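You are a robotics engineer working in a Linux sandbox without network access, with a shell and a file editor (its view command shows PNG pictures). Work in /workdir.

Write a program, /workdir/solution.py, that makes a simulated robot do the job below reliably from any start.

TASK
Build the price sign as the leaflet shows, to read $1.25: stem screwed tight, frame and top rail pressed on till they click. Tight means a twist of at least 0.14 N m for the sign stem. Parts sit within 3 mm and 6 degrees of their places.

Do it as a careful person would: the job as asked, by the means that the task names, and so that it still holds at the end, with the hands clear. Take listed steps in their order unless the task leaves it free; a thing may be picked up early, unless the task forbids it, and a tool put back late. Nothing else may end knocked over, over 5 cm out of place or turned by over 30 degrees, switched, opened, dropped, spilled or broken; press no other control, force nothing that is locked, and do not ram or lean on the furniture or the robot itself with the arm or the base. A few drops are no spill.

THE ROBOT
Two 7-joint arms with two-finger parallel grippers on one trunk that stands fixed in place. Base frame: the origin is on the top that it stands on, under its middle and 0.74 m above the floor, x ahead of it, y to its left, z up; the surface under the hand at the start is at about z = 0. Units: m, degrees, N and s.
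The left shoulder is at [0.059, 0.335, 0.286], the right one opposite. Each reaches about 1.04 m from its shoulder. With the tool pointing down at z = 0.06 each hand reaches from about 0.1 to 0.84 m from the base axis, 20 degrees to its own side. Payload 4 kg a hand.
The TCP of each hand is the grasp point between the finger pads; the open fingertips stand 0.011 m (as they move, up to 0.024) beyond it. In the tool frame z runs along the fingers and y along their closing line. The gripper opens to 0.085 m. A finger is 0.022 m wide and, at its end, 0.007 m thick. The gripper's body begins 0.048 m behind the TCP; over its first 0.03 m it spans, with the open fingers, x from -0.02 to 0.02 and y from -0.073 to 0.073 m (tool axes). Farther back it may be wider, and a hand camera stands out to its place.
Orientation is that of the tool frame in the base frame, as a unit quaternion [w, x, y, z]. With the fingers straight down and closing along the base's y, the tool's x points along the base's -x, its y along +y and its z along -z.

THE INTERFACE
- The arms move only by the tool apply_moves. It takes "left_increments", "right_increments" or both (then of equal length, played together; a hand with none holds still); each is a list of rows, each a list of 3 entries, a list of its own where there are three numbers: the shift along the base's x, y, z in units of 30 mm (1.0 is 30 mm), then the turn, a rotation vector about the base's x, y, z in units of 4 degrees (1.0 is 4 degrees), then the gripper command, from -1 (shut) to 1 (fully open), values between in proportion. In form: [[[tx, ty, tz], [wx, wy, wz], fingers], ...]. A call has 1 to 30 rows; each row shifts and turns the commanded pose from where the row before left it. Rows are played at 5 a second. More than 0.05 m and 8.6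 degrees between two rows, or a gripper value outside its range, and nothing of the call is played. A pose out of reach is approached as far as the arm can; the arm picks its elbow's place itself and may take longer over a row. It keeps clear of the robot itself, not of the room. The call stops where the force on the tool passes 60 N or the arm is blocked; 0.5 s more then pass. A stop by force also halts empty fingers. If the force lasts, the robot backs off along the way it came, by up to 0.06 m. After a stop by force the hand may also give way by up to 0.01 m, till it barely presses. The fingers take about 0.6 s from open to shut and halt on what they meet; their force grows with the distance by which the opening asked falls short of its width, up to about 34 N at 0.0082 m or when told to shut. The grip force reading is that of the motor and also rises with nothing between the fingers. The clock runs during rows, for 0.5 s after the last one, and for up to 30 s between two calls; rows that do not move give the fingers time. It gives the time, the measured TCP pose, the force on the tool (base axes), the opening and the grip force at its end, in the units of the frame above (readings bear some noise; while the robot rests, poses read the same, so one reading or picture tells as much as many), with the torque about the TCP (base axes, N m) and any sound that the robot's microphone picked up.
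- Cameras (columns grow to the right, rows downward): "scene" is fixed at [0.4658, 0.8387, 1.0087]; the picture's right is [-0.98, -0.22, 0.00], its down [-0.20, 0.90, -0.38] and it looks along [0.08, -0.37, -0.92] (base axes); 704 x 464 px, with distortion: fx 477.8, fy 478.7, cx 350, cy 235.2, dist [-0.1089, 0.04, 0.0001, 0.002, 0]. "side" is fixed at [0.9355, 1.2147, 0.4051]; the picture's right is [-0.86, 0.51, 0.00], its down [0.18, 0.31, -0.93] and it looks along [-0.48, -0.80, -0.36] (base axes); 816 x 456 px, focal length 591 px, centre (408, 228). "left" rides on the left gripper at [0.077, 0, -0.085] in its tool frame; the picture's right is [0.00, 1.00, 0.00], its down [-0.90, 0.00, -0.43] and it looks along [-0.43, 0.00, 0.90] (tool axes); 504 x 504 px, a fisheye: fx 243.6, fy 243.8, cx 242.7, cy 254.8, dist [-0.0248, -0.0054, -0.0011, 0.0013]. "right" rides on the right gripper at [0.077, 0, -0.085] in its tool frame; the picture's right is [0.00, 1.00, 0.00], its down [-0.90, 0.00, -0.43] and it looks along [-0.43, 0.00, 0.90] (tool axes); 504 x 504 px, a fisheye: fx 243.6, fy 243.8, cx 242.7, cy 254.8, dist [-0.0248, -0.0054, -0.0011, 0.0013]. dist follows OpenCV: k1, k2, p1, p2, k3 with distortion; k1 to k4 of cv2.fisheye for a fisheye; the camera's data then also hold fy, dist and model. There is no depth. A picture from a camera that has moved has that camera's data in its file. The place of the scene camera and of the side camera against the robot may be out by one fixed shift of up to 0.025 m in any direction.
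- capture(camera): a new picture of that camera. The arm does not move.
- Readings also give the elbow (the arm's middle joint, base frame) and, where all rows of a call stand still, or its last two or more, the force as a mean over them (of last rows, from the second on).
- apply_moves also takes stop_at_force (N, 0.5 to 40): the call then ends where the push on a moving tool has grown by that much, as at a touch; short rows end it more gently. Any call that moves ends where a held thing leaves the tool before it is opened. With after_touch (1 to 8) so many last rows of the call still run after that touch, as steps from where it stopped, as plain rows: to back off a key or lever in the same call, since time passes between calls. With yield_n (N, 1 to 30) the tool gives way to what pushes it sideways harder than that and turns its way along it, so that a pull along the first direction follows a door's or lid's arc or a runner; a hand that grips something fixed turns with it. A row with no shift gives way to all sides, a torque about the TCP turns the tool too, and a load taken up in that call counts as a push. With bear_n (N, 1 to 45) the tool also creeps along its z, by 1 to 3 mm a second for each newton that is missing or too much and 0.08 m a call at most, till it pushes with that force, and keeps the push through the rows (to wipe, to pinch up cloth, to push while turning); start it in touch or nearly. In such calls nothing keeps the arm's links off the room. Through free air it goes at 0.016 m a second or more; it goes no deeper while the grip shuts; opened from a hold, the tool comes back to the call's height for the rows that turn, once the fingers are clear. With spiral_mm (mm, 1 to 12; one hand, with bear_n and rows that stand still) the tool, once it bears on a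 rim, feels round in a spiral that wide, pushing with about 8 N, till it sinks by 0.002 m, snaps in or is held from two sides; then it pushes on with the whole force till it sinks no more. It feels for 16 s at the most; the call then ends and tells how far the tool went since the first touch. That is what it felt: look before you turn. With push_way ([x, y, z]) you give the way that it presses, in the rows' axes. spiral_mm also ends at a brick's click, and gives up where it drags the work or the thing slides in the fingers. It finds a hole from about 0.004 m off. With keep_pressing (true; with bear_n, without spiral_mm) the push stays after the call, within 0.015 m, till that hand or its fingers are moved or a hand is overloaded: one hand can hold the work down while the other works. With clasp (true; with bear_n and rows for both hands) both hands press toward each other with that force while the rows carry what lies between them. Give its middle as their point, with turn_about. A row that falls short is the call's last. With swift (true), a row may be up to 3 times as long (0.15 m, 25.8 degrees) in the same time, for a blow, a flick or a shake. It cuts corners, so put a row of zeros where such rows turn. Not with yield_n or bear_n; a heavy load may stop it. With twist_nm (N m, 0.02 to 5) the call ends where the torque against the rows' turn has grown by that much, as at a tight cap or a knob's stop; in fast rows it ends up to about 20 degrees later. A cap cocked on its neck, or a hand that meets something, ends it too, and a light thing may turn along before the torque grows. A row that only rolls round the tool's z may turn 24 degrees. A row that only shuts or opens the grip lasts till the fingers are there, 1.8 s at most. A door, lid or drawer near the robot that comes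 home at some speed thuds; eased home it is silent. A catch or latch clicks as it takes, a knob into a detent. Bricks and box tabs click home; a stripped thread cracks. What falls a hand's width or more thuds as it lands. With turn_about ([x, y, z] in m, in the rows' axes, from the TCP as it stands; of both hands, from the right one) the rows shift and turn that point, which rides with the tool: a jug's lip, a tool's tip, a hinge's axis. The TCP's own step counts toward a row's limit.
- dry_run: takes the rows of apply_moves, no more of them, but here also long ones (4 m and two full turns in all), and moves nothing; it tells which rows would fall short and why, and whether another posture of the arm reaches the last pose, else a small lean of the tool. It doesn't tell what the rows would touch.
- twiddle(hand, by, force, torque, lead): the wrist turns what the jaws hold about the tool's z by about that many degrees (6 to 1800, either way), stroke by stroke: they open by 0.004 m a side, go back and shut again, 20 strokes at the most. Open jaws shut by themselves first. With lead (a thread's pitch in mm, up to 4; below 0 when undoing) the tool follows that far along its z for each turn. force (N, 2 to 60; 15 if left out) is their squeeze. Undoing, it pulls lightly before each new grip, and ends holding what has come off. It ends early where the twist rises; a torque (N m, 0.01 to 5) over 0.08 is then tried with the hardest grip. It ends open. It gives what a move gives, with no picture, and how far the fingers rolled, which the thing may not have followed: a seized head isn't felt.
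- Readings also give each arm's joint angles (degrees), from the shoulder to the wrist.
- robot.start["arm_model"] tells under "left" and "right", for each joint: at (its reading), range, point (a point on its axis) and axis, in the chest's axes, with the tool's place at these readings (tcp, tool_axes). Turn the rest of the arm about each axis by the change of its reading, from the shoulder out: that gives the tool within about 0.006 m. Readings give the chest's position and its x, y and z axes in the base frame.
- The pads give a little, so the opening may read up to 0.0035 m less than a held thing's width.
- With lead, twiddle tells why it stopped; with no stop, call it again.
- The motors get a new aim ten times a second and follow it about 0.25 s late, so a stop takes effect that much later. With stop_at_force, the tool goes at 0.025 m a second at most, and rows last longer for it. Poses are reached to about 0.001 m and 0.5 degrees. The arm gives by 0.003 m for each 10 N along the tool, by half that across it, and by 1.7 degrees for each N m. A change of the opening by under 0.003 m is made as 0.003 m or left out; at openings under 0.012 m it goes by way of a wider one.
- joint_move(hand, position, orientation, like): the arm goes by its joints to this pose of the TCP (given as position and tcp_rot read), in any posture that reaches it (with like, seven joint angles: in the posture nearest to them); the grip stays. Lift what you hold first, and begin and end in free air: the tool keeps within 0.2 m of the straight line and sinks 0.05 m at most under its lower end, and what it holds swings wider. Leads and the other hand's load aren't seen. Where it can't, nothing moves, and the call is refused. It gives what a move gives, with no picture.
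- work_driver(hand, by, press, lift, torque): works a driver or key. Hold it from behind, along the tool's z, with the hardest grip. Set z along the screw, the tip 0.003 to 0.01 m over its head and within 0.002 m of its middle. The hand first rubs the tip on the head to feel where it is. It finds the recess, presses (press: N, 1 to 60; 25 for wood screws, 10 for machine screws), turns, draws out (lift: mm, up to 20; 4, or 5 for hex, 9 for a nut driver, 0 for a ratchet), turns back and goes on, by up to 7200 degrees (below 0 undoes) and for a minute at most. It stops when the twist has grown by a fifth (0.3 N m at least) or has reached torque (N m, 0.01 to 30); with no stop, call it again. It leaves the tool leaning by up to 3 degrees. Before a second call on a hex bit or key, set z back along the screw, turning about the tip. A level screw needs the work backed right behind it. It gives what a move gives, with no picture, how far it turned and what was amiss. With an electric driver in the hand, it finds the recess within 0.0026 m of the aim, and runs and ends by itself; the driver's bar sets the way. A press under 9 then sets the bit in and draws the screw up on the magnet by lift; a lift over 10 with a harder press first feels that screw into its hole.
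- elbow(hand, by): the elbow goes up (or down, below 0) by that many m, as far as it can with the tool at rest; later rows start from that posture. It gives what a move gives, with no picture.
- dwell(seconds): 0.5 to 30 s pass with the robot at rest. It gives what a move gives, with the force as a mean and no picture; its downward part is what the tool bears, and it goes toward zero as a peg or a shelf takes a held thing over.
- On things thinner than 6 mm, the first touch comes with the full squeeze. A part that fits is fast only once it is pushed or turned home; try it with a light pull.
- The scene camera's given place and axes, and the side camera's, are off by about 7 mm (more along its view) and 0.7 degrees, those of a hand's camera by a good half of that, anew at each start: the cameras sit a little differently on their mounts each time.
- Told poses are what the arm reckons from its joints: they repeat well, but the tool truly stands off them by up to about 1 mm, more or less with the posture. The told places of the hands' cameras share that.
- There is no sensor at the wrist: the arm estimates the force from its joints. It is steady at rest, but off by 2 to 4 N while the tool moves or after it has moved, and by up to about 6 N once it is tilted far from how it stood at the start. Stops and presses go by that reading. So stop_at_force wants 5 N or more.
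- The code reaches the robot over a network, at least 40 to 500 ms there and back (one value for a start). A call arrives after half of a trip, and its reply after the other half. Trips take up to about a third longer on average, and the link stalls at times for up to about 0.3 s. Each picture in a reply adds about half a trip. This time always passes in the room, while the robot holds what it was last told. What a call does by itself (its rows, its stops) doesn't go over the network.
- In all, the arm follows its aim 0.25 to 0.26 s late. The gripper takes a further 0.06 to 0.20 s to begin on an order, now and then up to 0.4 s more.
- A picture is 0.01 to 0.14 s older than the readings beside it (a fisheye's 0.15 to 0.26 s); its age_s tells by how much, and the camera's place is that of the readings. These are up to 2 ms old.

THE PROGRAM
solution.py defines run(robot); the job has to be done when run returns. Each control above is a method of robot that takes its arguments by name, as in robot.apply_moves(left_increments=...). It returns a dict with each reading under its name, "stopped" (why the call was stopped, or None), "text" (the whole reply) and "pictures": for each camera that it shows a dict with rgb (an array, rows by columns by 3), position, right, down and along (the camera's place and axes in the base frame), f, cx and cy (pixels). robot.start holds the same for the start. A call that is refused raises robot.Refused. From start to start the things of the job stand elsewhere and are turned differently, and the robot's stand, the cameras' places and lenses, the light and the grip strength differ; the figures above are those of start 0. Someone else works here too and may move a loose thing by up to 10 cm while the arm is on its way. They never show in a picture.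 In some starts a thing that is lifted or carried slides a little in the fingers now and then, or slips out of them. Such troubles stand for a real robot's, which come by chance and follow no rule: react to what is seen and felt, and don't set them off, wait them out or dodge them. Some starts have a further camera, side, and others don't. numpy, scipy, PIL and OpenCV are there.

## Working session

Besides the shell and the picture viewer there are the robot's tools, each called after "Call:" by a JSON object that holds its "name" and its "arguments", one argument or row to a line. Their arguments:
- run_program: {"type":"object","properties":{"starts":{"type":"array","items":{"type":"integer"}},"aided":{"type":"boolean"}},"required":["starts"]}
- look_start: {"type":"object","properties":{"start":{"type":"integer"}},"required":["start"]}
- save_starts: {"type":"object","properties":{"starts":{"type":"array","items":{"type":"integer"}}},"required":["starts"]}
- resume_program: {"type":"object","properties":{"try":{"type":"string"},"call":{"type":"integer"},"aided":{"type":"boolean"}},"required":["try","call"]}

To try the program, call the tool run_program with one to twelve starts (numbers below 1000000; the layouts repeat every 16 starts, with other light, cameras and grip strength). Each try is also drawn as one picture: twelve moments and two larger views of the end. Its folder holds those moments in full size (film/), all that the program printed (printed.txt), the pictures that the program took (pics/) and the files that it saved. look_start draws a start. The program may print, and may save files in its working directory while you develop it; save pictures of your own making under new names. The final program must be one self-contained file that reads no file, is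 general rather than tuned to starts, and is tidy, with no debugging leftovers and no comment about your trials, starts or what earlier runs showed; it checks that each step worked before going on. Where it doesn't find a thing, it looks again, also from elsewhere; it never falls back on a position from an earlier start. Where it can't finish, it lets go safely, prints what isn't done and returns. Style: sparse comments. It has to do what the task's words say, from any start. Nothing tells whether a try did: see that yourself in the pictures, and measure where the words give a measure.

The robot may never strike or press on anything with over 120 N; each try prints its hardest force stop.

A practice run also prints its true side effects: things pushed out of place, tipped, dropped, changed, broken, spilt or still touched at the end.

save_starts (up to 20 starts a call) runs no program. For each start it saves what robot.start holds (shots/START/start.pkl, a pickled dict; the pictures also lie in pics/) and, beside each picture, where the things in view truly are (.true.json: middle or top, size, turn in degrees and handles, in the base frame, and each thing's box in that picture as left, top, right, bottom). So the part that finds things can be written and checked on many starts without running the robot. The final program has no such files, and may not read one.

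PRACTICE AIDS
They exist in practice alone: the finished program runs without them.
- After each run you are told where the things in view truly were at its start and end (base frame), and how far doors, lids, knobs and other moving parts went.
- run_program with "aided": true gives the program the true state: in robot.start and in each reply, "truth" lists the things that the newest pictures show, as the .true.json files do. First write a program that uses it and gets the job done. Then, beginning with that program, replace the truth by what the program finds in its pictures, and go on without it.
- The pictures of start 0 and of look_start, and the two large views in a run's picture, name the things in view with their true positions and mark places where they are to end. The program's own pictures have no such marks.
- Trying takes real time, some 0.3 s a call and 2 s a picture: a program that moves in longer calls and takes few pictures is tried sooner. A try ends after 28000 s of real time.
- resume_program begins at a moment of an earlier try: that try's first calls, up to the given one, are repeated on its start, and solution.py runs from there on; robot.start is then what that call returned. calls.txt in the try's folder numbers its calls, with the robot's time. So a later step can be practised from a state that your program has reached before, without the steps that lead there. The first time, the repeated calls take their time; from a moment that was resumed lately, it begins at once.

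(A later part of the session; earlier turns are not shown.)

```bash
cd /workdir && cat src/c_vision.py src/d_search.py
```

```text
# ---------------------------------------------------------------- pictures

BENCH_RGB = np.array([128.0, 97.0, 65.0])


def ramp(v, zero, one):
    return np.clip((v - zero) / (one - zero), 0, 1)


def sample(image, uv):
    flat = uv.reshape(-1, 2).astype(np.float32)
    flat = np.vstack([flat, np.zeros((-len(flat) % 1024, 2), np.float32)]).reshape(-1, 1024, 2)
    out = cv2.remap(image, flat[..., 0], flat[..., 1], cv2.INTER_LINEAR)
    return out.reshape(-1, *image.shape[2:])[:uv[..., 0].size].reshape(*uv.shape[:-1], *image.shape[2:])


class Mount:
    """How a hand camera truly sits, against its told place, and the bench's colour in it."""

    def __init__(self):
        self.T, self.gain = np.eye(4), np.ones(3)


class View:
    """One picture of a hand camera."""

    def __init__(self, picture, width, mount):
        self.data, self.mount = picture, mount
        u, _, v = np.linalg.svd(np.c_[picture["right"], picture["down"], picture["along"]])
        self.told = pose(picture["position"], u @ v)
        self.tool = self.told @ inv(CAMERA)
        self.gripper, self.load = gripper(self.tool, width, False), None
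        self.rgb = picture["rgb"].astype(np.float32)
        self.rgb *= self._white_balance().astype(np.float32)
        self.masks = {}

    @property
    def T(self):
        return self.told @ self.mount.T

    def project(self, points, T=None):
        q = apply(inv(self.T if T is None else T), points)
        d = self.data
        r = np.hypot(q[..., 0], q[..., 1]) + 1e-12
        a = np.arctan2(r, q[..., 2])
        bent = np.where(a < 1.4, a * np.polyval([*d["dist"][3::-1], 1], a * a), 9.0) / r
        return np.stack([d["f"] * q[..., 0] * bent + d["cx"], d["fy"] * q[..., 1] * bent + d["cy"]], -1)

    def rays(self, uv):
        d = self.data
        xy = (np.asarray(uv, float) - (d["cx"], d["cy"])) / (d["f"], d["fy"])
        a = r = np.linalg.norm(xy, axis=-1, keepdims=True) + 1e-9
        for _ in range(5):
            a = r / np.polyval([*d["dist"][3::-1], 1], a * a)
        return np.concatenate([xy / r * np.sin(a), np.cos(a)], -1) @ self.T[:3, :3].T

    def on_level(self, uv, z):
        rays = self.rays(uv)
        return self.T[:3, 3] + rays * (z - self.T[2, 3]) / np.minimum(rays[..., 2:], -1e-3)

    def inside(self, uv, margin=4):
        h, w = self.rgb.shape[:2]
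        d = self.data
        return ((np.hypot(uv[..., 0] - d["cx"], uv[..., 1] - d["cy"]) < 1.06 * d["f"] - margin)
                & (uv > margin).all(-1) & (uv < (w - 1 - margin, h - 1 - margin)).all(-1))

    def sees(self, points, blockers=()):
        """Which points are in the picture with nothing in front of them."""
        eye = self.T[:3, 3]
        rays, far = unit(points - eye), np.linalg.norm(points - eye, axis=1)
        seen = self.inside(self.project(points)) & (self.gripper.entry(eye, rays, 1.5 * MM) > far - 3 * MM)
        for body in blockers:
            seen &= body.entry(eye, rays, 0.3 * MM) > far - 2 * MM
        return seen

    def _white_balance(self):
        u, v = np.meshgrid(np.linspace(0.35, 0.85, 40), np.linspace(0.25, 0.75, 40))
        uv = self.project(np.stack([u, v, 0 * u], -1).reshape(-1, 3))
        c = sample(self.rgb, uv[self.inside(uv, 25)]) + 1 if self.inside(uv, 25).any() else np.ones((1, 3))
        c = c[(c[:, 0] > 1.15 * c[:, 1]) & (c[:, 0] < 1.6 * c[:, 1]) & (c[:, 1] > 1.15 * c[:, 2])
              & (c[:, 1] < 2.0 * c[:, 2]) & (c[:, 0] > 60)]
        if len(c) > 150:
            c = c[c[:, 1] < 1.25 * np.quantile(c[:, 1], 0.35)]
            self.mount.gain = BENCH_RGB / np.median(c, axis=0)
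        return self.mount.gain

    def mask(self, colour):
        """How much each pixel looks like that colour, from 0 to 1."""
        if colour not in self.masks:
            r, g, b = cv2.GaussianBlur(self.rgb, (0, 0), 0.6).transpose(2, 0, 1)
            light, warm = (r + g + b) / 3, (r - b) / (r + b + 20)
            red, yellow = (r - g) / (r + g + 20), (g - b) / (g + b + 20)
            self.masks[colour] = {
                "black": lambda: ramp(np.abs(r - b), 36, 16) * ramp(light, 150, 110) * ramp(g - r, 22, 10),
                "steel": lambda: ramp(warm, 0.24, 0.12) * ramp(light, 45, 75) * ramp(g - r, 22, 10),
                "shiny": lambda: ramp(warm, 0.24, 0.12) * ramp(light, 70, 130),
                "white": lambda: ramp(np.abs(warm), 0.16, 0.09) * ramp(light, 110, 140) * ramp(g - r, 22, 10),
                "wood": lambda: ramp(light, 105, 140) * ramp(warm, 0.1, 0.16) * ramp(yellow, 0.4, 0.28)
                * ramp(red, 0.22, 0.16),
                "tile": lambda: np.maximum(ramp(yellow, 0.24, 0.5) * ramp(red, 0.22, 0.14) * ramp(red, -0.12, -0.05),
                                           ramp(red, 0.25, 0.48)),
                "orange": lambda: ramp(red, 0.16, 0.3) * ramp(red, 0.58, 0.48),
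                "green": lambda: cv2.morphologyEx(ramp(red, 0.02, -0.12) * ramp(yellow, 0.02, 0.08), cv2.MORPH_CLOSE,
                                                  np.ones((9, 9))),
            }[colour]().astype(np.float32)
        return self.masks[colour]


# ---------------------------------------------------------------- fitting parts to pictures

def outline(body, view, blockers=()):
    """The visible points of a body's outline: own places, colours, pixels and outward normals."""
    s, R, eye = body.shape, body.T[:3, :3], view.T[:3, 3]
    sight = s.points - apply(inv(body.T), eye)
    pick = np.flatnonzero((sight * s.side_a).sum(1) * (sight * s.side_b).sum(1) < 0)
    others = [b for b in [*blockers, view.load] if b and b is not body]
    pick = pick[view.sees(apply(body.T, s.points[pick]), others)]
    out = unit(np.cross(s.along[pick], sight[pick]))
    out *= np.sign((out * (s.side_a[pick] + s.side_b[pick])).sum(1))[:, None]
    points, out, far = apply(body.T, s.points[pick]), out @ R.T, np.linalg.norm(sight[pick], axis=1)
    keep = body.entry(eye, unit(points - eye), -0.2 * MM) > far - 1.5 * MM
    beside = unit(points + out * far[:, None] * 0.008 - eye)
    for colour in set(s.colours[pick]):
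        for other in [body, *others]:
            which = np.flatnonzero(keep & (s.colours[pick] == colour))
            keep[which] = np.isinf(other.entry(eye, beside[which], colour=colour))
    pick, points, out = pick[keep], points[keep], out[keep]
    uv = view.project(points)
    normal = unit(view.project(points + s.along[pick] @ R.T * 1e-4) - uv)[:, ::-1] * (1, -1)
    normal *= np.sign(((view.project(points + out * 1e-4) - uv) * normal).sum(1))[:, None]
    return s.points[pick], s.colours[pick], uv, normal


def find_edges(view, colours, uv, normal, reach):
    """Offsets (px) along the normals to where each colour ends, and how clear each is."""
    steps = np.arange(-reach - 2, reach + 2.01, 0.5)
    side = normal[:, ::-1] * (1, -1)
    lines = uv[:, None, None] + normal[:, None, None] * steps[:, None, None] + side[:, None, None] * [[-1], [0], [1]]
    member = np.zeros(lines.shape[:2])
    for colour in set(colours):
        member[colours == colour] = sample(view.mask(colour), lines[colours == colour]).mean(2)
    drop = (member[:, :-8] + member[:, 1:-7] - member[:, 7:-1] - member[:, 8:]) / 2
    best = (drop * np.exp(-0.5 * (steps[4:-4] / reach) ** 2)).argmax(1)
    clear, offset = drop[np.arange(len(uv)), best], steps[4:-4][best]
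    fine = np.arange(-2, 2.01, 0.5)
    for _ in range(2):
        line = (uv[:, None, None] + normal[:, None, None] * (offset[:, None] + fine)[..., None, None]
                + side[:, None, None] * [[-1], [0], [1]])
        c = sample(view.rgb, line).mean(2)
        step = c[:, :2].mean(1) - c[:, -2:].mean(1)
        slope = np.maximum(((c[:, :-1] - c[:, 1:]) * step[:, None]).sum(2), 0) ** 2 + 1e-6
        offset = offset + slope @ (fine[1:] - 0.25) / slope.sum(1)
    return offset, ramp(clear, 0.2, 0.6) * ramp(np.linalg.norm(step, axis=1), 12, 45)


class Free:
    """A pose to be fitted: how far (mm, degrees) it may stray, in the axes of `about`."""

    def __init__(self, owners, spread, about=None):
        self.owners, self.starts, self.spread = owners, [o.T for o in owners], np.array(spread, float)
        self.about = about if about is not None else pose(owners[0].centre)
        self.axes = np.flatnonzero(self.spread)
        self.value = np.zeros(len(self.axes))

    def set(self, value):
        d = np.zeros(6)
        d[self.axes] = value
        for owner, start in zip(self.owners, self.starts):
            owner.T = nudged(self.about, d) @ inv(self.about) @ start


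def fit(bodies, views, frees, blockers=(), reaches=(6, 4, 2.5, 2)):
    """Moves the free poses till the outlines lie on the edges. Returns which points of each body match."""
    slots = np.cumsum([0] + [len(f.axes) for f in frees])
    spread = np.concatenate([f.spread[f.axes] for f in frees])
    value = np.concatenate([f.value for f in frees])
    for reach in reaches:
        pairs = []
        for body, view in itertools.product(bodies, views):
            points, colours, uv, normal = outline(body, view, [*bodies, *blockers])
            if len(points) > 3:
                offset, clear = find_edges(view, colours, uv, normal, reach)
                dense = min(1.0, 2 * MM * view.data["f"] / np.linalg.norm(body.centre - view.T[:3, 3]) / 3)
                pairs.append((body, view, points, uv + offset[:, None] * normal, normal, clear, dense))
        if not pairs:
            return dict.fromkeys(bodies, [])
        clear = np.concatenate([p[5] * p[6] for p in pairs])

        def errors(owners=None, base=None):
            return [((v.project(apply(b.T, pts)) - at) * n).sum(1)
                    if owners is None or b in owners or v.mount in owners else base[i]
                    for i, (b, v, pts, at, n, _, _) in enumerate(pairs)]

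        base = errors()
        now, slopes = np.concatenate(base), []
        for f in frees:
            for k in range(len(f.axes)):
                f.set(f.value + 0.01 * np.eye(len(f.axes))[k])
                slopes.append((np.concatenate(errors(f.owners, base)) - now) / 0.01)
            f.set(f.value)
        J, step = np.array(slopes).T, np.zeros(len(value))
        for scale in (reach, reach / 2, reach / 3, reach / 4, reach / 4):
            weight = clear / (1 + ((now + J @ step) / scale) ** 2) ** 2
            H = J.T @ (J * weight[:, None]) + np.diag(spread ** -2)
            step = -np.linalg.solve(H, J.T @ (weight * now) + value * spread ** -2)
        value = value + step
        for f, a, b in zip(frees, slots, slots[1:]):
            f.value, f.doubt = value[a:b], np.sqrt(np.diag(np.linalg.inv(H)))[a:b]
            f.set(f.value)
    hits = [(p[0], (np.abs(e) < 1.0) & (p[5] > 0.25)) for p, e in zip(pairs, errors())]
    return {body: [hit for b, own in hits if b is body for hit in own] for body in bodies}


def share(*matches):
    return sum(map(np.sum, matches)) / (sum(map(len, matches)) + 4)


# ---------------------------------------------------------------- finding parts

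def place_camera_by_fingers(views):
    """Shifts a camera's mount till the inner edges of the open pads lie where the pictures show them."""
    t = np.linspace(0, 1, 10)[:, None]
    edges = [((-8, y, 10.8) + t * (17, 0, 0), X, UP) for y in (-42.6, 42.6)]
    edges += [((-10.4, y, 8) + t * (0, 0, -30), UP, -X) for y in (-42.6, 42.6)]
    points, along, out = (np.vstack([np.broadcast_to(e[k], (10, 3)) for e in edges]) for k in range(3))
    mount = views[0].mount

    def pixels(at):
        return views[0].project(at * MM, CAMERA @ mount.T)

    shifts = np.array(list(itertools.product(np.arange(-11, 12), repeat=3)))
    inner, outer = pixels(points + shifts[:, None] - 2 * out), pixels(points + shifts[:, None] + 2 * out)
    best = shifts[sum(sample(v.mask("black"), inner) - sample(v.mask("black"), outer) for v in views).sum(1).argmax()]
    for reach in (5, 3, 2, 2):
        uv = pixels(points + best)
        normal = unit(pixels(points + best + along) - uv)[:, ::-1] * (1, -1)
        normal *= np.sign(dot(pixels(points + best + out) - uv, normal))[:, None]
        J = np.tile(np.array([dot(pixels(points + best + d) - uv, normal) for d in np.eye(3)]).T, (len(views), 1))
        offset, clear = np.hstack([find_edges(v, np.array(["black"] * len(uv)), uv, normal, reach) for v in views])
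        weight = clear / (1 + (2 * offset / reach) ** 2) ** 2
        best = best + np.linalg.solve(J.T @ (J * weight[:, None]) + 0.02 * np.eye(3), J.T @ (weight * offset))
    mount.T = inv(CAMERA) @ shift(*-best * MM) @ CAMERA @ mount.T


class Cloud:
    """How much the views agree that each cell of a box holds a colour."""

    def __init__(self, views, colour, blockers, frame, low, high, step):
        self.origin, self.step = frame @ shift(*low), step
        size = np.ceil((np.subtract(high, low)) / step).astype(int) + 1
        self.cells = apply(self.origin, np.indices(size).reshape(3, -1).T * step).astype(np.float32)
        total, count = np.zeros((2, len(self.cells)), np.float32)
        for view in views:
            eye, (h, w) = view.T[:3, 3], view.rgb.shape[:2]
            grid = np.indices((h // 3, w // 3))[::-1].reshape(2, -1).T * 3.0
            rays = view.rays(grid)
            depth = np.where(view.inside(grid) & np.isinf(view.gripper.entry(eye, rays, 2 * MM)), 9.0, 0.0)
            for body in filter(None, [*blockers, view.load]):
                depth = np.minimum(depth, body.entry(eye, rays) + 1.5 * step)
                if colour == body.shape.colour or body.shape is LEAFLET:
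                    depth[body.entry(eye, rays, 2 * MM) < np.inf] = 0
            uv = view.project(self.cells)
            depth = cv2.erode(depth.reshape(h // 3, w // 3).astype(np.float32), np.ones((2, 2)))
            seen = sample(depth, np.round(uv / 3)) > np.linalg.norm(self.cells - eye, axis=1)
            total += seen * sample(view.mask(colour), uv)
            count += seen
        self.values = np.pad(((total / np.maximum(count + 0.3, 2)) ** 2).reshape(size), 1)

    def at(self, poses, points):
        T = (inv(self.origin) @ poses).astype(np.float32)
        index = (T[:, :3, :3] @ points.T.astype(np.float32) + T[:, :3, 3:]) / self.step + 1.5
        return self.values[tuple(np.clip(index[:, k].astype(int), 0, n - 1) for k, n in enumerate(self.values.shape))]

    def score(self, shape, poses):
        inner, outer = probes(shape, self.step)
        sunk = np.maximum(0, -(poses[:, 2, :3] @ inner.T + poses[:, 2, 3:]).min(1) - MM)
        return self.at(poses, inner).mean(1) - self.at(poses, outer).mean(1) - 30 * sunk


@functools.lru_cache(None)
def probes(shape, step):
    """Points in the coloured bulk of a shape, and in the air round it."""
    rng = np.random.default_rng(0)
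    solids = [s for s in shape.solids if s.colour == shape.colour]
    faces = np.vstack([rng.dirichlet(np.full(len(s.corners), 2 / len(s.corners)), int(2 + 2e5 * s.radius ** 2)) @ s.corners
                       for s in solids])
    margin = 4 * step * (shape.high - shape.low > 2 * MM)
    air = rng.uniform(shape.low - margin, shape.high + margin, (20000, 3))
    distance = np.min([s.distance(air) for s in shape.solids], axis=0)
    return rng.permutation(faces)[:70], air[(distance > 1.5 * step) & (distance < 3 * step)][:110]


def merged(bodies):
    """The bodies as one shape in the first one's axes, led by the colour that is easiest to find."""
    if bodies[0].shape is LEAFLET:
        return LEAFLET_FOOTPRINT
    solids = [Solid(apply(inv(bodies[0].T) @ b.T, s.corners) / MM, s.colour) for b in bodies for s in b.shape.solids]
    shape = Shape(sorted(solids, key=lambda s: s.colour in (None, "wood")), 50)
    lead = np.vstack([s.corners for s in solids if s.colour == shape.colour])
    shape.centre = (lead.min(0) + lead.max(0)) / 2
    return shape


def search(shape, cloud, attitudes, tumbled=False, yaws=(0, 360), count=3):
    """The likeliest poses of a shape in a cloud, from these attitudes and heights or tumbled any way."""
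    rng = np.random.default_rng(0)
    inner = probes(shape, cloud.step)[0]
    values = cloud.values[1:-1, 1:-1, 1:-1].ravel().astype(float) ** 3
    if values.max() < 0.02:
        return []
    n = 24000
    T = pose(R=rot(rng.uniform(*yaws, (n, 1)) * UP)) @ np.array(attitudes)[rng.integers(len(attitudes), size=n)]
    spread = np.array([1, 1, tumbled, tumbled, tumbled, 1], float)
    if tumbled:
        T = pose(R=Rotation.random(n, random_state=0).as_matrix())
    anchors = (T[:, :3, :3] @ inner[rng.integers(len(inner), size=n), :, None])[..., 0] + T[:, :3, 3]
    T = moved(T, (cloud.cells[rng.choice(len(values), n, p=values / values.sum())] - anchors) * spread[:3])
    for keep, reach in ((150, 3), (80, 2), (50, 1.5), (40, 1), (30, 0.7), (30, 0.5), (count, 0)):
        scores, best = cloud.score(shape, T), []
        centres = T[:, :3, :3] @ shape.centre + T[:, :3, 3]
        while len(best) < keep and scores.max() > 0.05:
            k = scores.argmax()
            best.append(T[k])
            near = np.flatnonzero(np.linalg.norm(centres - centres[k], axis=1) < (2 if reach else 4) * cloud.step)
            alike = np.abs((T[near, :3, :3] * T[k, :3, :3]).sum(1)).min(1) > (0.97 if reach else 0.9)
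            scores[near[alike]] = 0
        if not reach or not best:
            return best
        d = rng.normal(size=(len(best), 40, 6)) * spread * reach * cloud.step * np.repeat([1, 57 / shape.radius], 3)
        d[:, 0] = 0
        T, d = np.repeat(best, 40, axis=0), d.reshape(-1, 6)
        centres = T[:, :3, :3] @ shape.centre + T[:, :3, 3]
        T = pose(centres + d[:, :3], rot(d[:, 3:])) @ pose(-centres) @ T


def likeness(view, T, xs, y, zs, pattern, smear, channel):
    """How well the picture of a part's front face agrees with a pattern of ink, from -1 to 1."""
    points = np.stack(np.broadcast_arrays(xs[None], y, zs[:, None]), -1).reshape(-1, 3)
    if angle(view.T[:3, 3] - apply(T, points.mean(0) * MM), -T[:3, 1]) > 72:
        return 0.0
    seen = view.sees(apply(T, points * MM))
    if seen.mean() < 0.6:
        return 0.0
    slips = np.array([(a, 0, b) for a in (-1, 0, 1) for b in (-1, 0, 1)]) * 1.2
    ink = sample(view.rgb[..., channel], view.project(apply(T, (points[seen] + slips[:, None, None] + smear[:, None]) * MM))).mean(1)
    return max(np.corrcoef(a, pattern.ravel()[seen])[0, 1] for a in ink)


def read_tile(view, T):
    """How well each glyph matches a tile at that pose."""
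    smear = np.array([(a, 0, b) for a in (-0.7, 0.7) for b in (-0.7, 0.7)])
    return {name: likeness(view, T, np.arange(-15, 16, 2.5), -2, np.arange(60, 14, -3), ink if name == "$" else -ink, smear, 1)
            for name, ink in GLYPHS.items()}


def read_rail(view, T):
    """How well the gaps between the words match a rail that stands right way up at that pose."""
    smear = np.array([(a, 0, b) for a in (-0.7, 0.7) for b in range(-5, 6)])
    xs = np.arange(-50, 51, 2.0)
    ink = -np.exp(-0.5 * ((xs[:, None] - RAIL_GAPS) / 2) ** 2).sum(1)
    return max(likeness(view, T @ side, xs, -8, np.array([11]), ink, smear, 0) for side in (turn(), turn(z=180)))
```

```bash
cd /workdir && cat src/e_arm.py src/f_cell.py
```

```text
# ---------------------------------------------------------------- the arms

UPPER_ARM, FOREARM, HAND = 0.4208, 0.3143, 0.3097
OPEN, HOVER = 0.085, 0.07
GIVE = np.array([0.15, 0.15, 0.6]) * MM  # how far the aim runs ahead of a pressing tool, per newton


class Trouble(Exception):
    """Something went wrong that another attempt may cure."""


class Hand:
    def __init__(self, cell, name, waiting):
        self.cell, self.name, self.mount = cell, name, Mount()
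        self.waiting = pose(waiting, axes(-UP, X))
        start = cell.reply
        self.shoulder = np.add(start["chest position"], start["arm_model"][name]["point"][1])
        self.aim, self.opening, self.tare = self.T, self.width, np.zeros(3)
        self.load = self.grip = self.hold = None

    def reading(self, key):
        return np.array(self.cell.reply[f"{self.name}_{key}"])

    @property
    def T(self):
        return pose(self.reading("position"), Rotation.from_quat(np.roll(self.reading("tcp_rot"), -1)).as_matrix())

    @property
    def width(self):
        return float(self.reading("width"))

    def posture(self, T):
        """With the elbow up: how near the arm is to each of its limits (1 at the limit), and the last joint."""
        along = T[..., :3, 2]
        to_wrist = T[..., :3, 3] - HAND * along - self.shoulder
        span, out = np.linalg.norm(to_wrist, axis=-1, keepdims=True), unit(to_wrist)
        a = (UPPER_ARM ** 2 - FOREARM ** 2 + span ** 2) / (2 * span)
        upper = a * out + np.sqrt(np.maximum(UPPER_ARM ** 2 - a * a, 1e-4)) * unit(UP - out * out[..., 2:])
        fore = unit(to_wrist - upper)
        hinge = unit(np.cross(fore, along))
        j5 = angle_about(unit(np.cross(upper, fore)), hinge, fore)
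        j7 = angle_about(hinge, -T[..., :3, 1], along)
        return np.abs(np.stack([(span[..., 0] - 0.51) / 0.212, j5 / 125, (angle(fore, along) - 62) / 46, j7 / 150], -1)), j7

    def strain(self, T):
        """A cost for each pose: small for easy postures, infinite beyond the limits."""
        use = self.posture(T)[0]
        return np.where(use.max(-1) > 1, np.inf, (use ** 4).sum(-1) + 0.3 * use[..., 3] ** 2)

    def reach(self, T):
        """The strain of working at each pose, coming from behind it and leaving upward."""
        return (self.strain(T) + self.strain(T @ shift(z=-HOVER)) + self.strain(moved(T, UP * HOVER))) / 3

    def bodies(self, T):
        return [gripper(T, self.width)] + ([Body(self.load.shape, T @ self.hold)] if self.load else [])

    def clearance(self, T):
        return min(a.clearance(b) for a in self.bodies(T) for b in self.cell.obstacles(self))

    def lowest(self, T):
        return min(body.heights[0] for body in self.bodies(T))

    def leg(self, A, B, margin, floor):
        """A straight, free way from A to B that the joints can follow, or None."""
        if gap(A, B) < (1e-6, 0):
            return []
        far = np.linalg.norm((A - B)[:2, 3]) > 0.06
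        for long_way in (False, True):
            steps = between(A, B, 0.028, long_way=long_way)
            use, j7 = self.posture(np.array([A, *steps]))
            if (use <= np.maximum(1.05, use[0] + 0.03)).all() and np.abs(np.diff(j7)).max() < 60:
                if not far or all(self.lowest(T) > floor for T in [A, *steps]):
                    if all(self.clearance(T) > margin for T in steps[::-1]):
                        return [*steps, B]
        return None

    def route(self, goal):
        """The shortest of some ways to the goal; far stretches pass above the loose things where they can."""
        start = self.aim
        margin = min(0.02, self.clearance(start), self.clearance(goal)) - 0.002
        middle = self.shoulder * (1, 1, 0) + 0.43 * direction(heading(goal[:3, 3] + start[:3, 3] - 2 * self.shoulder))
        outward = unit((middle - self.shoulder) * (1, 1, 0))
        for floor in (self.cell.skyline() + 0.012, 0.06):
            ends = []
            for T in start, goal:
                rise = max(0.02, floor + 0.005 - self.lowest(T))
                ends.append([T, moved(T, UP * rise), moved(T, UP * (rise + 0.05)), moved(T, UP * (rise + 0.12)),
                             moved(T @ shift(z=-0.05), UP * max(0, rise + 0.05 * T[2, 2]))])
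            vias = [[]] + [[pose(middle + UP * h, axes(-UP, outward))] for h in (0.28, 0.38)]
            ways = [[start, a, *via, b, goal] for a in ends[0] for via in vias for b in ends[1]]
            ways.sort(key=lambda way: sum(np.dot(gap(A, B), (1, 0.002)) for A, B in zip(way, way[1:])))
            legs = {}
            for way in ways:
                for A, B in zip(way, way[1:]):
                    if (id(A), id(B)) not in legs:
                        legs[id(A), id(B)] = self.leg(A, B, margin, floor)
                    if legs[id(A), id(B)] is None:
                        break
                else:
                    return [T for A, B in zip(way, way[1:]) for T in legs[id(A), id(B)]] or [goal]
        return None

    def call(self, control, **arguments):
        """Makes a call that may move this arm, and keeps track of the aim and the load."""
        reply = self.cell.call(control, **arguments)
        if reply["stopped"] or control != "apply_moves":
            self.aim = self.T
        if self.load:
            self.load.T = self.T @ self.hold
        for hand in self.cell.hands:
            if hand.load and hand.width < 0.4 * hand.grip.width:
                thing, hand.load = hand.load, None
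                if not self.cell.holder(thing):
                    thing.lose()
                    raise Trouble(f"the {thing.name} slipped out of the fingers")
        return reply

    def play(self, poses, **options):
        """Plays the poses as rows, till their end or a stop."""
        fingers = float(np.clip(2 * self.opening / OPEN - 1, -1, 1))
        for first in range(0, len(poses), 30):
            part = [self.aim, *poses[first:first + 30]]
            rows = [[((B - A)[:3, 3] / 0.03).tolist(), (rotvec(B[:3, :3] @ A[:3, :3].T) / 4).tolist(), fingers]
                    for A, B in zip(part, part[1:])]
            self.aim = part[-1]
            reply = self.call("apply_moves", **{self.name + "_increments": rows}, **options)
            if reply["stopped"]:
                break
        return reply

    def go(self, poses):
        """Plays a free move and makes sure that the hand arrives."""
        goal = poses[-1]
        for _ in range(3):
            stopped = self.play([*poses, goal])["stopped"]
            if stopped:
                raise Trouble(f"the {self.name} arm was stopped on its way ({stopped})")
            off, turned = gap(self.T, goal)
            if off < 0.002 and turned < 1.2:
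                self.aim = nudged(self.aim, 0.25 * difference(self.aim, self.T))
                return
            self.aim = self.T
            poses = between(self.aim, goal, 0.02)
        if off > 0.005 or turned > 3:
            raise Trouble(f"the {self.name} arm did not reach its aim")

    def line(self, goal, step=0.012):
        self.go(between(self.aim, goal, step))

    def travel(self, goal):
        way = self.route(goal)
        if way is None:
            raise Trouble(f"the {self.name} arm has no free way")
        self.go(way)

    def feel(self, goal, force=8):
        """Moves gently toward the goal till something is touched. Returns how far short of it the tool is."""
        self.tare = self.reading("force")
        if not self.play([*between(self.aim, goal, 0.005), goal], stop_at_force=force)["stopped"]:
            self.unload()
        return gap(self.T, goal)[0]

    def press(self, force, poses=None, **options):
        """Bears down with that force, then takes the load off again. Returns the reply to the pressing."""
        reply = self.play(poses or [self.aim] * 6, bear_n=force, push_way=[0, 0, -1], **options)
        if not reply["stopped"]:
            T = self.T
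            self.aim = moved(T, -T[:3, :3] @ (GIVE * ((self.reading("force") - self.tare) @ T[:3, :3])))
        self.unload()
        return reply

    def unload(self):
        if gap(self.aim, self.T)[0] > 0.0015:
            self.play(between(self.aim, self.T, 0.008))

    def fingers(self, opening):
        self.opening = opening
        self.play([self.aim])

    def look(self):
        view = View(self.cell.call("capture", camera=self.name)["pictures"][self.name], self.width, self.mount)
        if self.load:
            self.load.T = view.tool @ self.hold
            view.load = Body(self.load.shape, self.load.T)
        return view

    def look_from(self, target, eyes):
        """Takes a picture of the target from the first of these places that the camera can get to."""
        for eye in eyes:
            R = axes(target - eye, direction(17)) @ rot(np.arange(0, 360, 15)[:, None] * UP)
            tilts = np.repeat([10, 25, -8], len(R))
            T = pose(eye, np.tile(R, (3, 1, 1)) @ rot(tilts[:, None] * Y)) @ shift(*-CAMERA[:3, 3])
            effort = np.array([gap(self.aim, A)[1] for A in T]) / 400
            cost = self.strain(T) + effort + np.abs(tilts - 10) / 60
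            for k in np.argsort(cost)[:10]:
                way = self.route(T[k]) if cost[k] < np.inf and self.clearance(T[k]) > 0.025 else None
                if way is not None:
                    self.go(way)
                    return self.look()
        return None


# ---------------------------------------------------------------- the workplace

BENCH = pose((0.55, 0.55, 0), rot([0, 0, 45]))
FACING = turn(z=-135)  # how a thing stands that faces the bench's front
SURROUNDINGS = [Body(Shape([solid]), BENCH) for solid in (
    box(1600, (-480, 140), (-40, 0)), box(2400, (-500, -400), (0, 1200)),
    box((-900, -420), (-480, 140), (0, 130)), box((400, 900), (-480, 140), (0, 170)))]
UNSEEN = Body(Shape([box(900, (-400, -130), (0, 275)), box(900, (-130, 140), (0, 200))]), BENCH)
WORK_AREA = np.array([(-0.42, -0.44, 0), (0.40, 0.14, 0.27)])
SURVEY = (((-250, 120, 400), (-160, -50)), ((-190, -110, 440), (-160, -30)), ((110, -70, 440), (150, -30)),
          ((210, 130, 390), (150, -50)), ((-30, 230, 360), (-20, -60)))
ON_THE_LEVEL = np.array([1, 1, 0, 0, 0, 1])


class Cell:
    """The robot, the things on its bench, and the looking that keeps track of them."""

    def __init__(self, robot):
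        self.robot, self.reply = robot, dict(robot.start)
        self.hands = self.left, self.right = Hand(self, "left", (0.38, 0.6, 0.3)), Hand(self, "right", (0.3, -0.04, 0.3))
        self.leaflet, self.foot = Thing("leaflet", Kind(LEAFLET), None, FACING), Thing("foot", Kind(FOOT))
        self.numeral_block = Thing("numeral block", Kind(NUMERAL_BLOCK, [UP]), None, FACING)
        self.fitting_block = Thing("fitting block", Kind(FITTING_BLOCK, [UP]), None, FACING)
        self.frame = Thing("frame", FRAME_KIND, self.fitting_block, FACING @ FRAME_IN_BLOCK)
        self.flash = Thing("flash", FLASH_KIND, self.fitting_block, FACING @ FLASH_IN_BLOCK)
        self.tiles = [Thing("tile", TILE_KIND, self.numeral_block, FACING @ slot) for slot in BLOCK_SLOTS]
        self.rail, self.stem = Thing("rail", RAIL_KIND), Thing("stem", STEM_KIND)
        self.things = [self.leaflet, self.foot, self.fitting_block, self.frame, self.flash, self.numeral_block,
                       *self.tiles, self.rail, self.stem]
        self.surveys = 0

    def call(self, control, **arguments):
        try:
            reply = getattr(self.robot, control)(**arguments)
        except self.robot.Refused as refusal:
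            raise Trouble(f"a call was refused ({refusal})") from None
        self.reply.update(reply)
        return reply

    def other(self, hand):
        return self.right if hand is self.left else self.left

    def holder(self, thing):
        return next((hand for hand in self.hands if hand.load is thing), None)

    def standing(self, but=()):
        return [t for t in self.things if not t.lost and t not in but and not self.holder(t)]

    def group(self, root):
        return [root] + [t for t in self.things if t.root is root and t is not root]

    def skyline(self):
        return max([0.11] + [t.heights[1] for t in self.standing([self.leaflet])])

    def obstacles(self, hand):
        other = self.other(hand)
        return [*SURROUNDINGS, *self.standing(), *other.bodies(other.aim)] + ([UNSEEN] if self.leaflet.lost else [])

    def put(self, root, T):
        change = T @ inv(root.T)
        for thing in self.group(root):
            thing.T = change @ thing.T

    def match(self, root, views, spread, reaches):
        """Fits a thing, with all that sits in it, to the views. Returns the share of its outline that matches."""
        group = self.group(root)
        free = Free(group, np.full(6, spread) * (1 if root.askew else ON_THE_LEVEL))
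        return share(*fit(group, views, [free], self.standing(group), reaches).values())

    def locate(self, root, views):
        """Searches the views for a thing, with all that sits in it."""
        group, before, large = self.group(root), root.T, root is self.leaflet
        shape = merged(group)
        rests = [shift(z=level) @ T for T in root.kind.rests for level in (0, 0.019)[:1 + root.fallen]]
        low, high = WORK_AREA.copy()
        if not root.fallen:
            high[2] = max(apply(T, shape.corners)[:, 2].max() for T in rests) + 0.012
        cloud = Cloud(views, shape.colour, self.standing(group), BENCH, low, high, 0.01 if large else 0.004)
        yaws = heading(FACING[:3, 0]) + np.array([-1, 1]) * (20 if large else 180)
        found = []
        for askew in (False, True)[:1 + root.fallen]:
            for T in search(shape, cloud, rests, askew, yaws):
                bulk = cloud.score(shape, T[None])[0]
                for turned in flipped(shape, T, root.kind.flips[:1]):
                    root.askew = askew
                    self.put(root, turned)
                    score = bulk + self.match(root, views, 6 + 14 * large, (20, 14, 8, 5, 3) if large else (8, 5, 3, 2))
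                    note("candidate", root, askew, bulk, score)  #DEV
                    found.append((score - 0.1 * askew + 0.04 * root.T[:3, 0] @ before[:3, 0], root.T, askew))
        score, T, root.askew = max(found, key=lambda f: f[0], default=(0, before, False))
        self.put(root, T if score > 0.7 else before)
        for thing in group:
            thing.lost = score <= 0.7
        note("located", root, score)  #DEV

    def calibrate(self, views):
        """Finds the left camera's turn from how its views of the same things agree."""
        groups = [self.group(t) for t in (self.foot, self.fitting_block, self.numeral_block) if not t.lost]
        bodies = sum(groups, [])
        for reaches in (4, 3, 2), (2, 2):
            frees = [Free(group, 3 * ON_THE_LEVEL) for group in groups]
            frees.append(Free([self.left.mount], [0.3] * 3 + [0.5] * 3, inv(CAMERA)))
            fit(bodies, views, frees, self.standing(bodies), reaches)
            place_camera_by_fingers(views)

    def survey(self):
        """Looks the bench over, from other places each time, and finds what isn't where it was."""
        views, rng = [], np.random.default_rng(self.surveys)
        for eye, target in SURVEY:
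            eye = eye + rng.uniform(-50, 50, 3) * (self.surveys > 0)
            eyes = [apply(BENCH, eye * (k, 1, 1) * MM) for k in (1, 0.8, 0.6)]
            views.append(self.left.look_from(apply(BENCH, np.r_[target, 0] * MM), eyes))
        self.study([v for v in views if v])

    def study(self, views):
        first, self.surveys = self.surveys == 0, self.surveys + 1
        if first:
            place_camera_by_fingers(views)
        roots = [t for t in self.things if t.root is t and not self.holder(t)]
        for root in roots:
            if not root.lost and self.match(root, views, 3, (4, 3, 2)) < 0.4:
                for thing in self.group(root):
                    thing.lost = True
        for root in roots:
            if first and root is self.rail:
                self.calibrate(views)
            if root.lost:
                self.locate(root, views)

    def look_at(self, thing, *stations, distance=0.22):
        """Pictures of a thing from about these azimuths and elevations."""
        views = [self.left.look_from(thing.centre, [thing.centre + (distance + d) * direction(azimuth + a, elevation + e)
                                                    for d in (0, 0.07) for e in (0, 14) for a in (0, 25, -25, 50, -50)])
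                 for azimuth, elevation in stations]
        if not any(views):
            raise Trouble(f"the {thing.name} can't be looked at")
        return [v for v in views if v]

    def follow(self, root, views):
        """Corrects a thing's place from new views, unless it has gone from there."""
        before = root.T
        matched = self.match(root, views, 1 if root.askew else 3, (8, 5, 3, 2))
        note("follow", root, matched, *difference(before, root.T))  #DEV
        if matched < 0.4:
            self.put(root, before)
            for thing in self.group(root):
                thing.lost = True
            raise Trouble(f"the {root.name} is not where it was seen")

    def adjust(self, thing, views, play):
        """Fits a thing alone, within its play in its own axes. Returns the share of its outline that matches."""
        before = thing.T  #DEV
        matched = share(fit([thing], views, [Free([thing], play, thing.T)], self.standing(), (4, 3, 2))[thing])
        note("adjust", thing, matched, *difference(before, thing.T))  #DEV
        return matched

    def read(self, thing, views):
        """Reads a tile or the rail, which tells the way round it is and a tile's label."""
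        readings = []
        for T, view in itertools.product(flipped(thing.shape, thing.T, thing.kind.flips), views):
            scores = read_tile(view, T) if thing.shape is TILE else {"rail": read_rail(view, T)}
            readings += [(score, label, T) for label, score in scores.items()]
        score, label, T = max(readings, key=lambda r: r[0])
        note("read", thing, label, *sorted(r[0] for r in readings)[:-4:-1])  #DEV
        thing.way_known = score > (0.6 if thing.shape is TILE else 0.4)
        if thing.way_known:
            thing.T, thing.label = T, label
            thing.name = f"tile {label}" if thing.shape is TILE else label

    def inspect(self, thing):
        """Takes a close look at a thing before it is picked up."""
        if thing.lost:
            raise Trouble(f"the {thing.name} is not to be seen")
        if thing.seat:
            views = self.look_at(thing, (heading(-thing.T[:3, 1]), 52))
            self.follow(thing.root, views)
            if self.adjust(thing, views, (1, 0.5, 0, 1, 0, 0.5)) < 0.3:
                thing.lose()
                raise Trouble(f"the {thing.name} is not in its place")
        else:
            side = unit(np.cross(UP, thing.T[:3, 2 * (thing is self.stem)]))
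            side = heading(side * np.sign(side @ BENCH[:3, 1]))
            views = self.look_at(thing, *[(side + 90, 55), (side - 90, 55)] * thing.fallen, (side, 50), (side, 84))
            self.choose_attitude(thing, views)
            self.follow(thing, views[-1:])
        thing.way_known = True
        if thing.shape in (TILE, RAIL):
            self.read(thing, views)

    def choose_attitude(self, thing, views):
        """Finds which way a loose thing rests."""
        level, centre = max(thing.heights[0], 0), thing.centre
        options = [(thing.T, True)] if thing.fallen else []
        for rest in thing.kind.rests:
            T = shift(z=level * (level > 0.008)) @ turn(z=heading(thing.T[:3, 0])) @ rest
            options.append((moved(T, (centre - apply(T, thing.shape.centre)) * (1, 1, 0)), False))
        found = []
        for T, askew in options:
            for turned in flipped(thing.shape, T, [Y] * (thing.shape in (STEM, FLASH))):
                thing.T, thing.askew = turned, askew
                found.append((self.match(thing, views, 5, (12, 8, 5, 3, 2)) - 0.08 * askew, thing.T, askew))
        note("attitude", thing, *[f[0] for f in found])  #DEV
        _, thing.T, thing.askew = max(found, key=lambda f: f[0])

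    def check_hold(self, hand, view):
        """Corrects how the load sits in the fingers, where it may have slid."""
        free = Free([view.load], (2, 0, 3, 0, 3, 0), view.tool @ shift(z=0.012))
        matched = share(fit([view.load], [view], [free], self.standing(), (12, 8, 5, 3, 2))[view.load])
        note("hold", hand.load, matched, *free.value, *free.doubt)  #DEV
        if matched > 0.4:
            hand.load.T = view.load.T
            hand.hold = inv(view.tool) @ view.load.T
```

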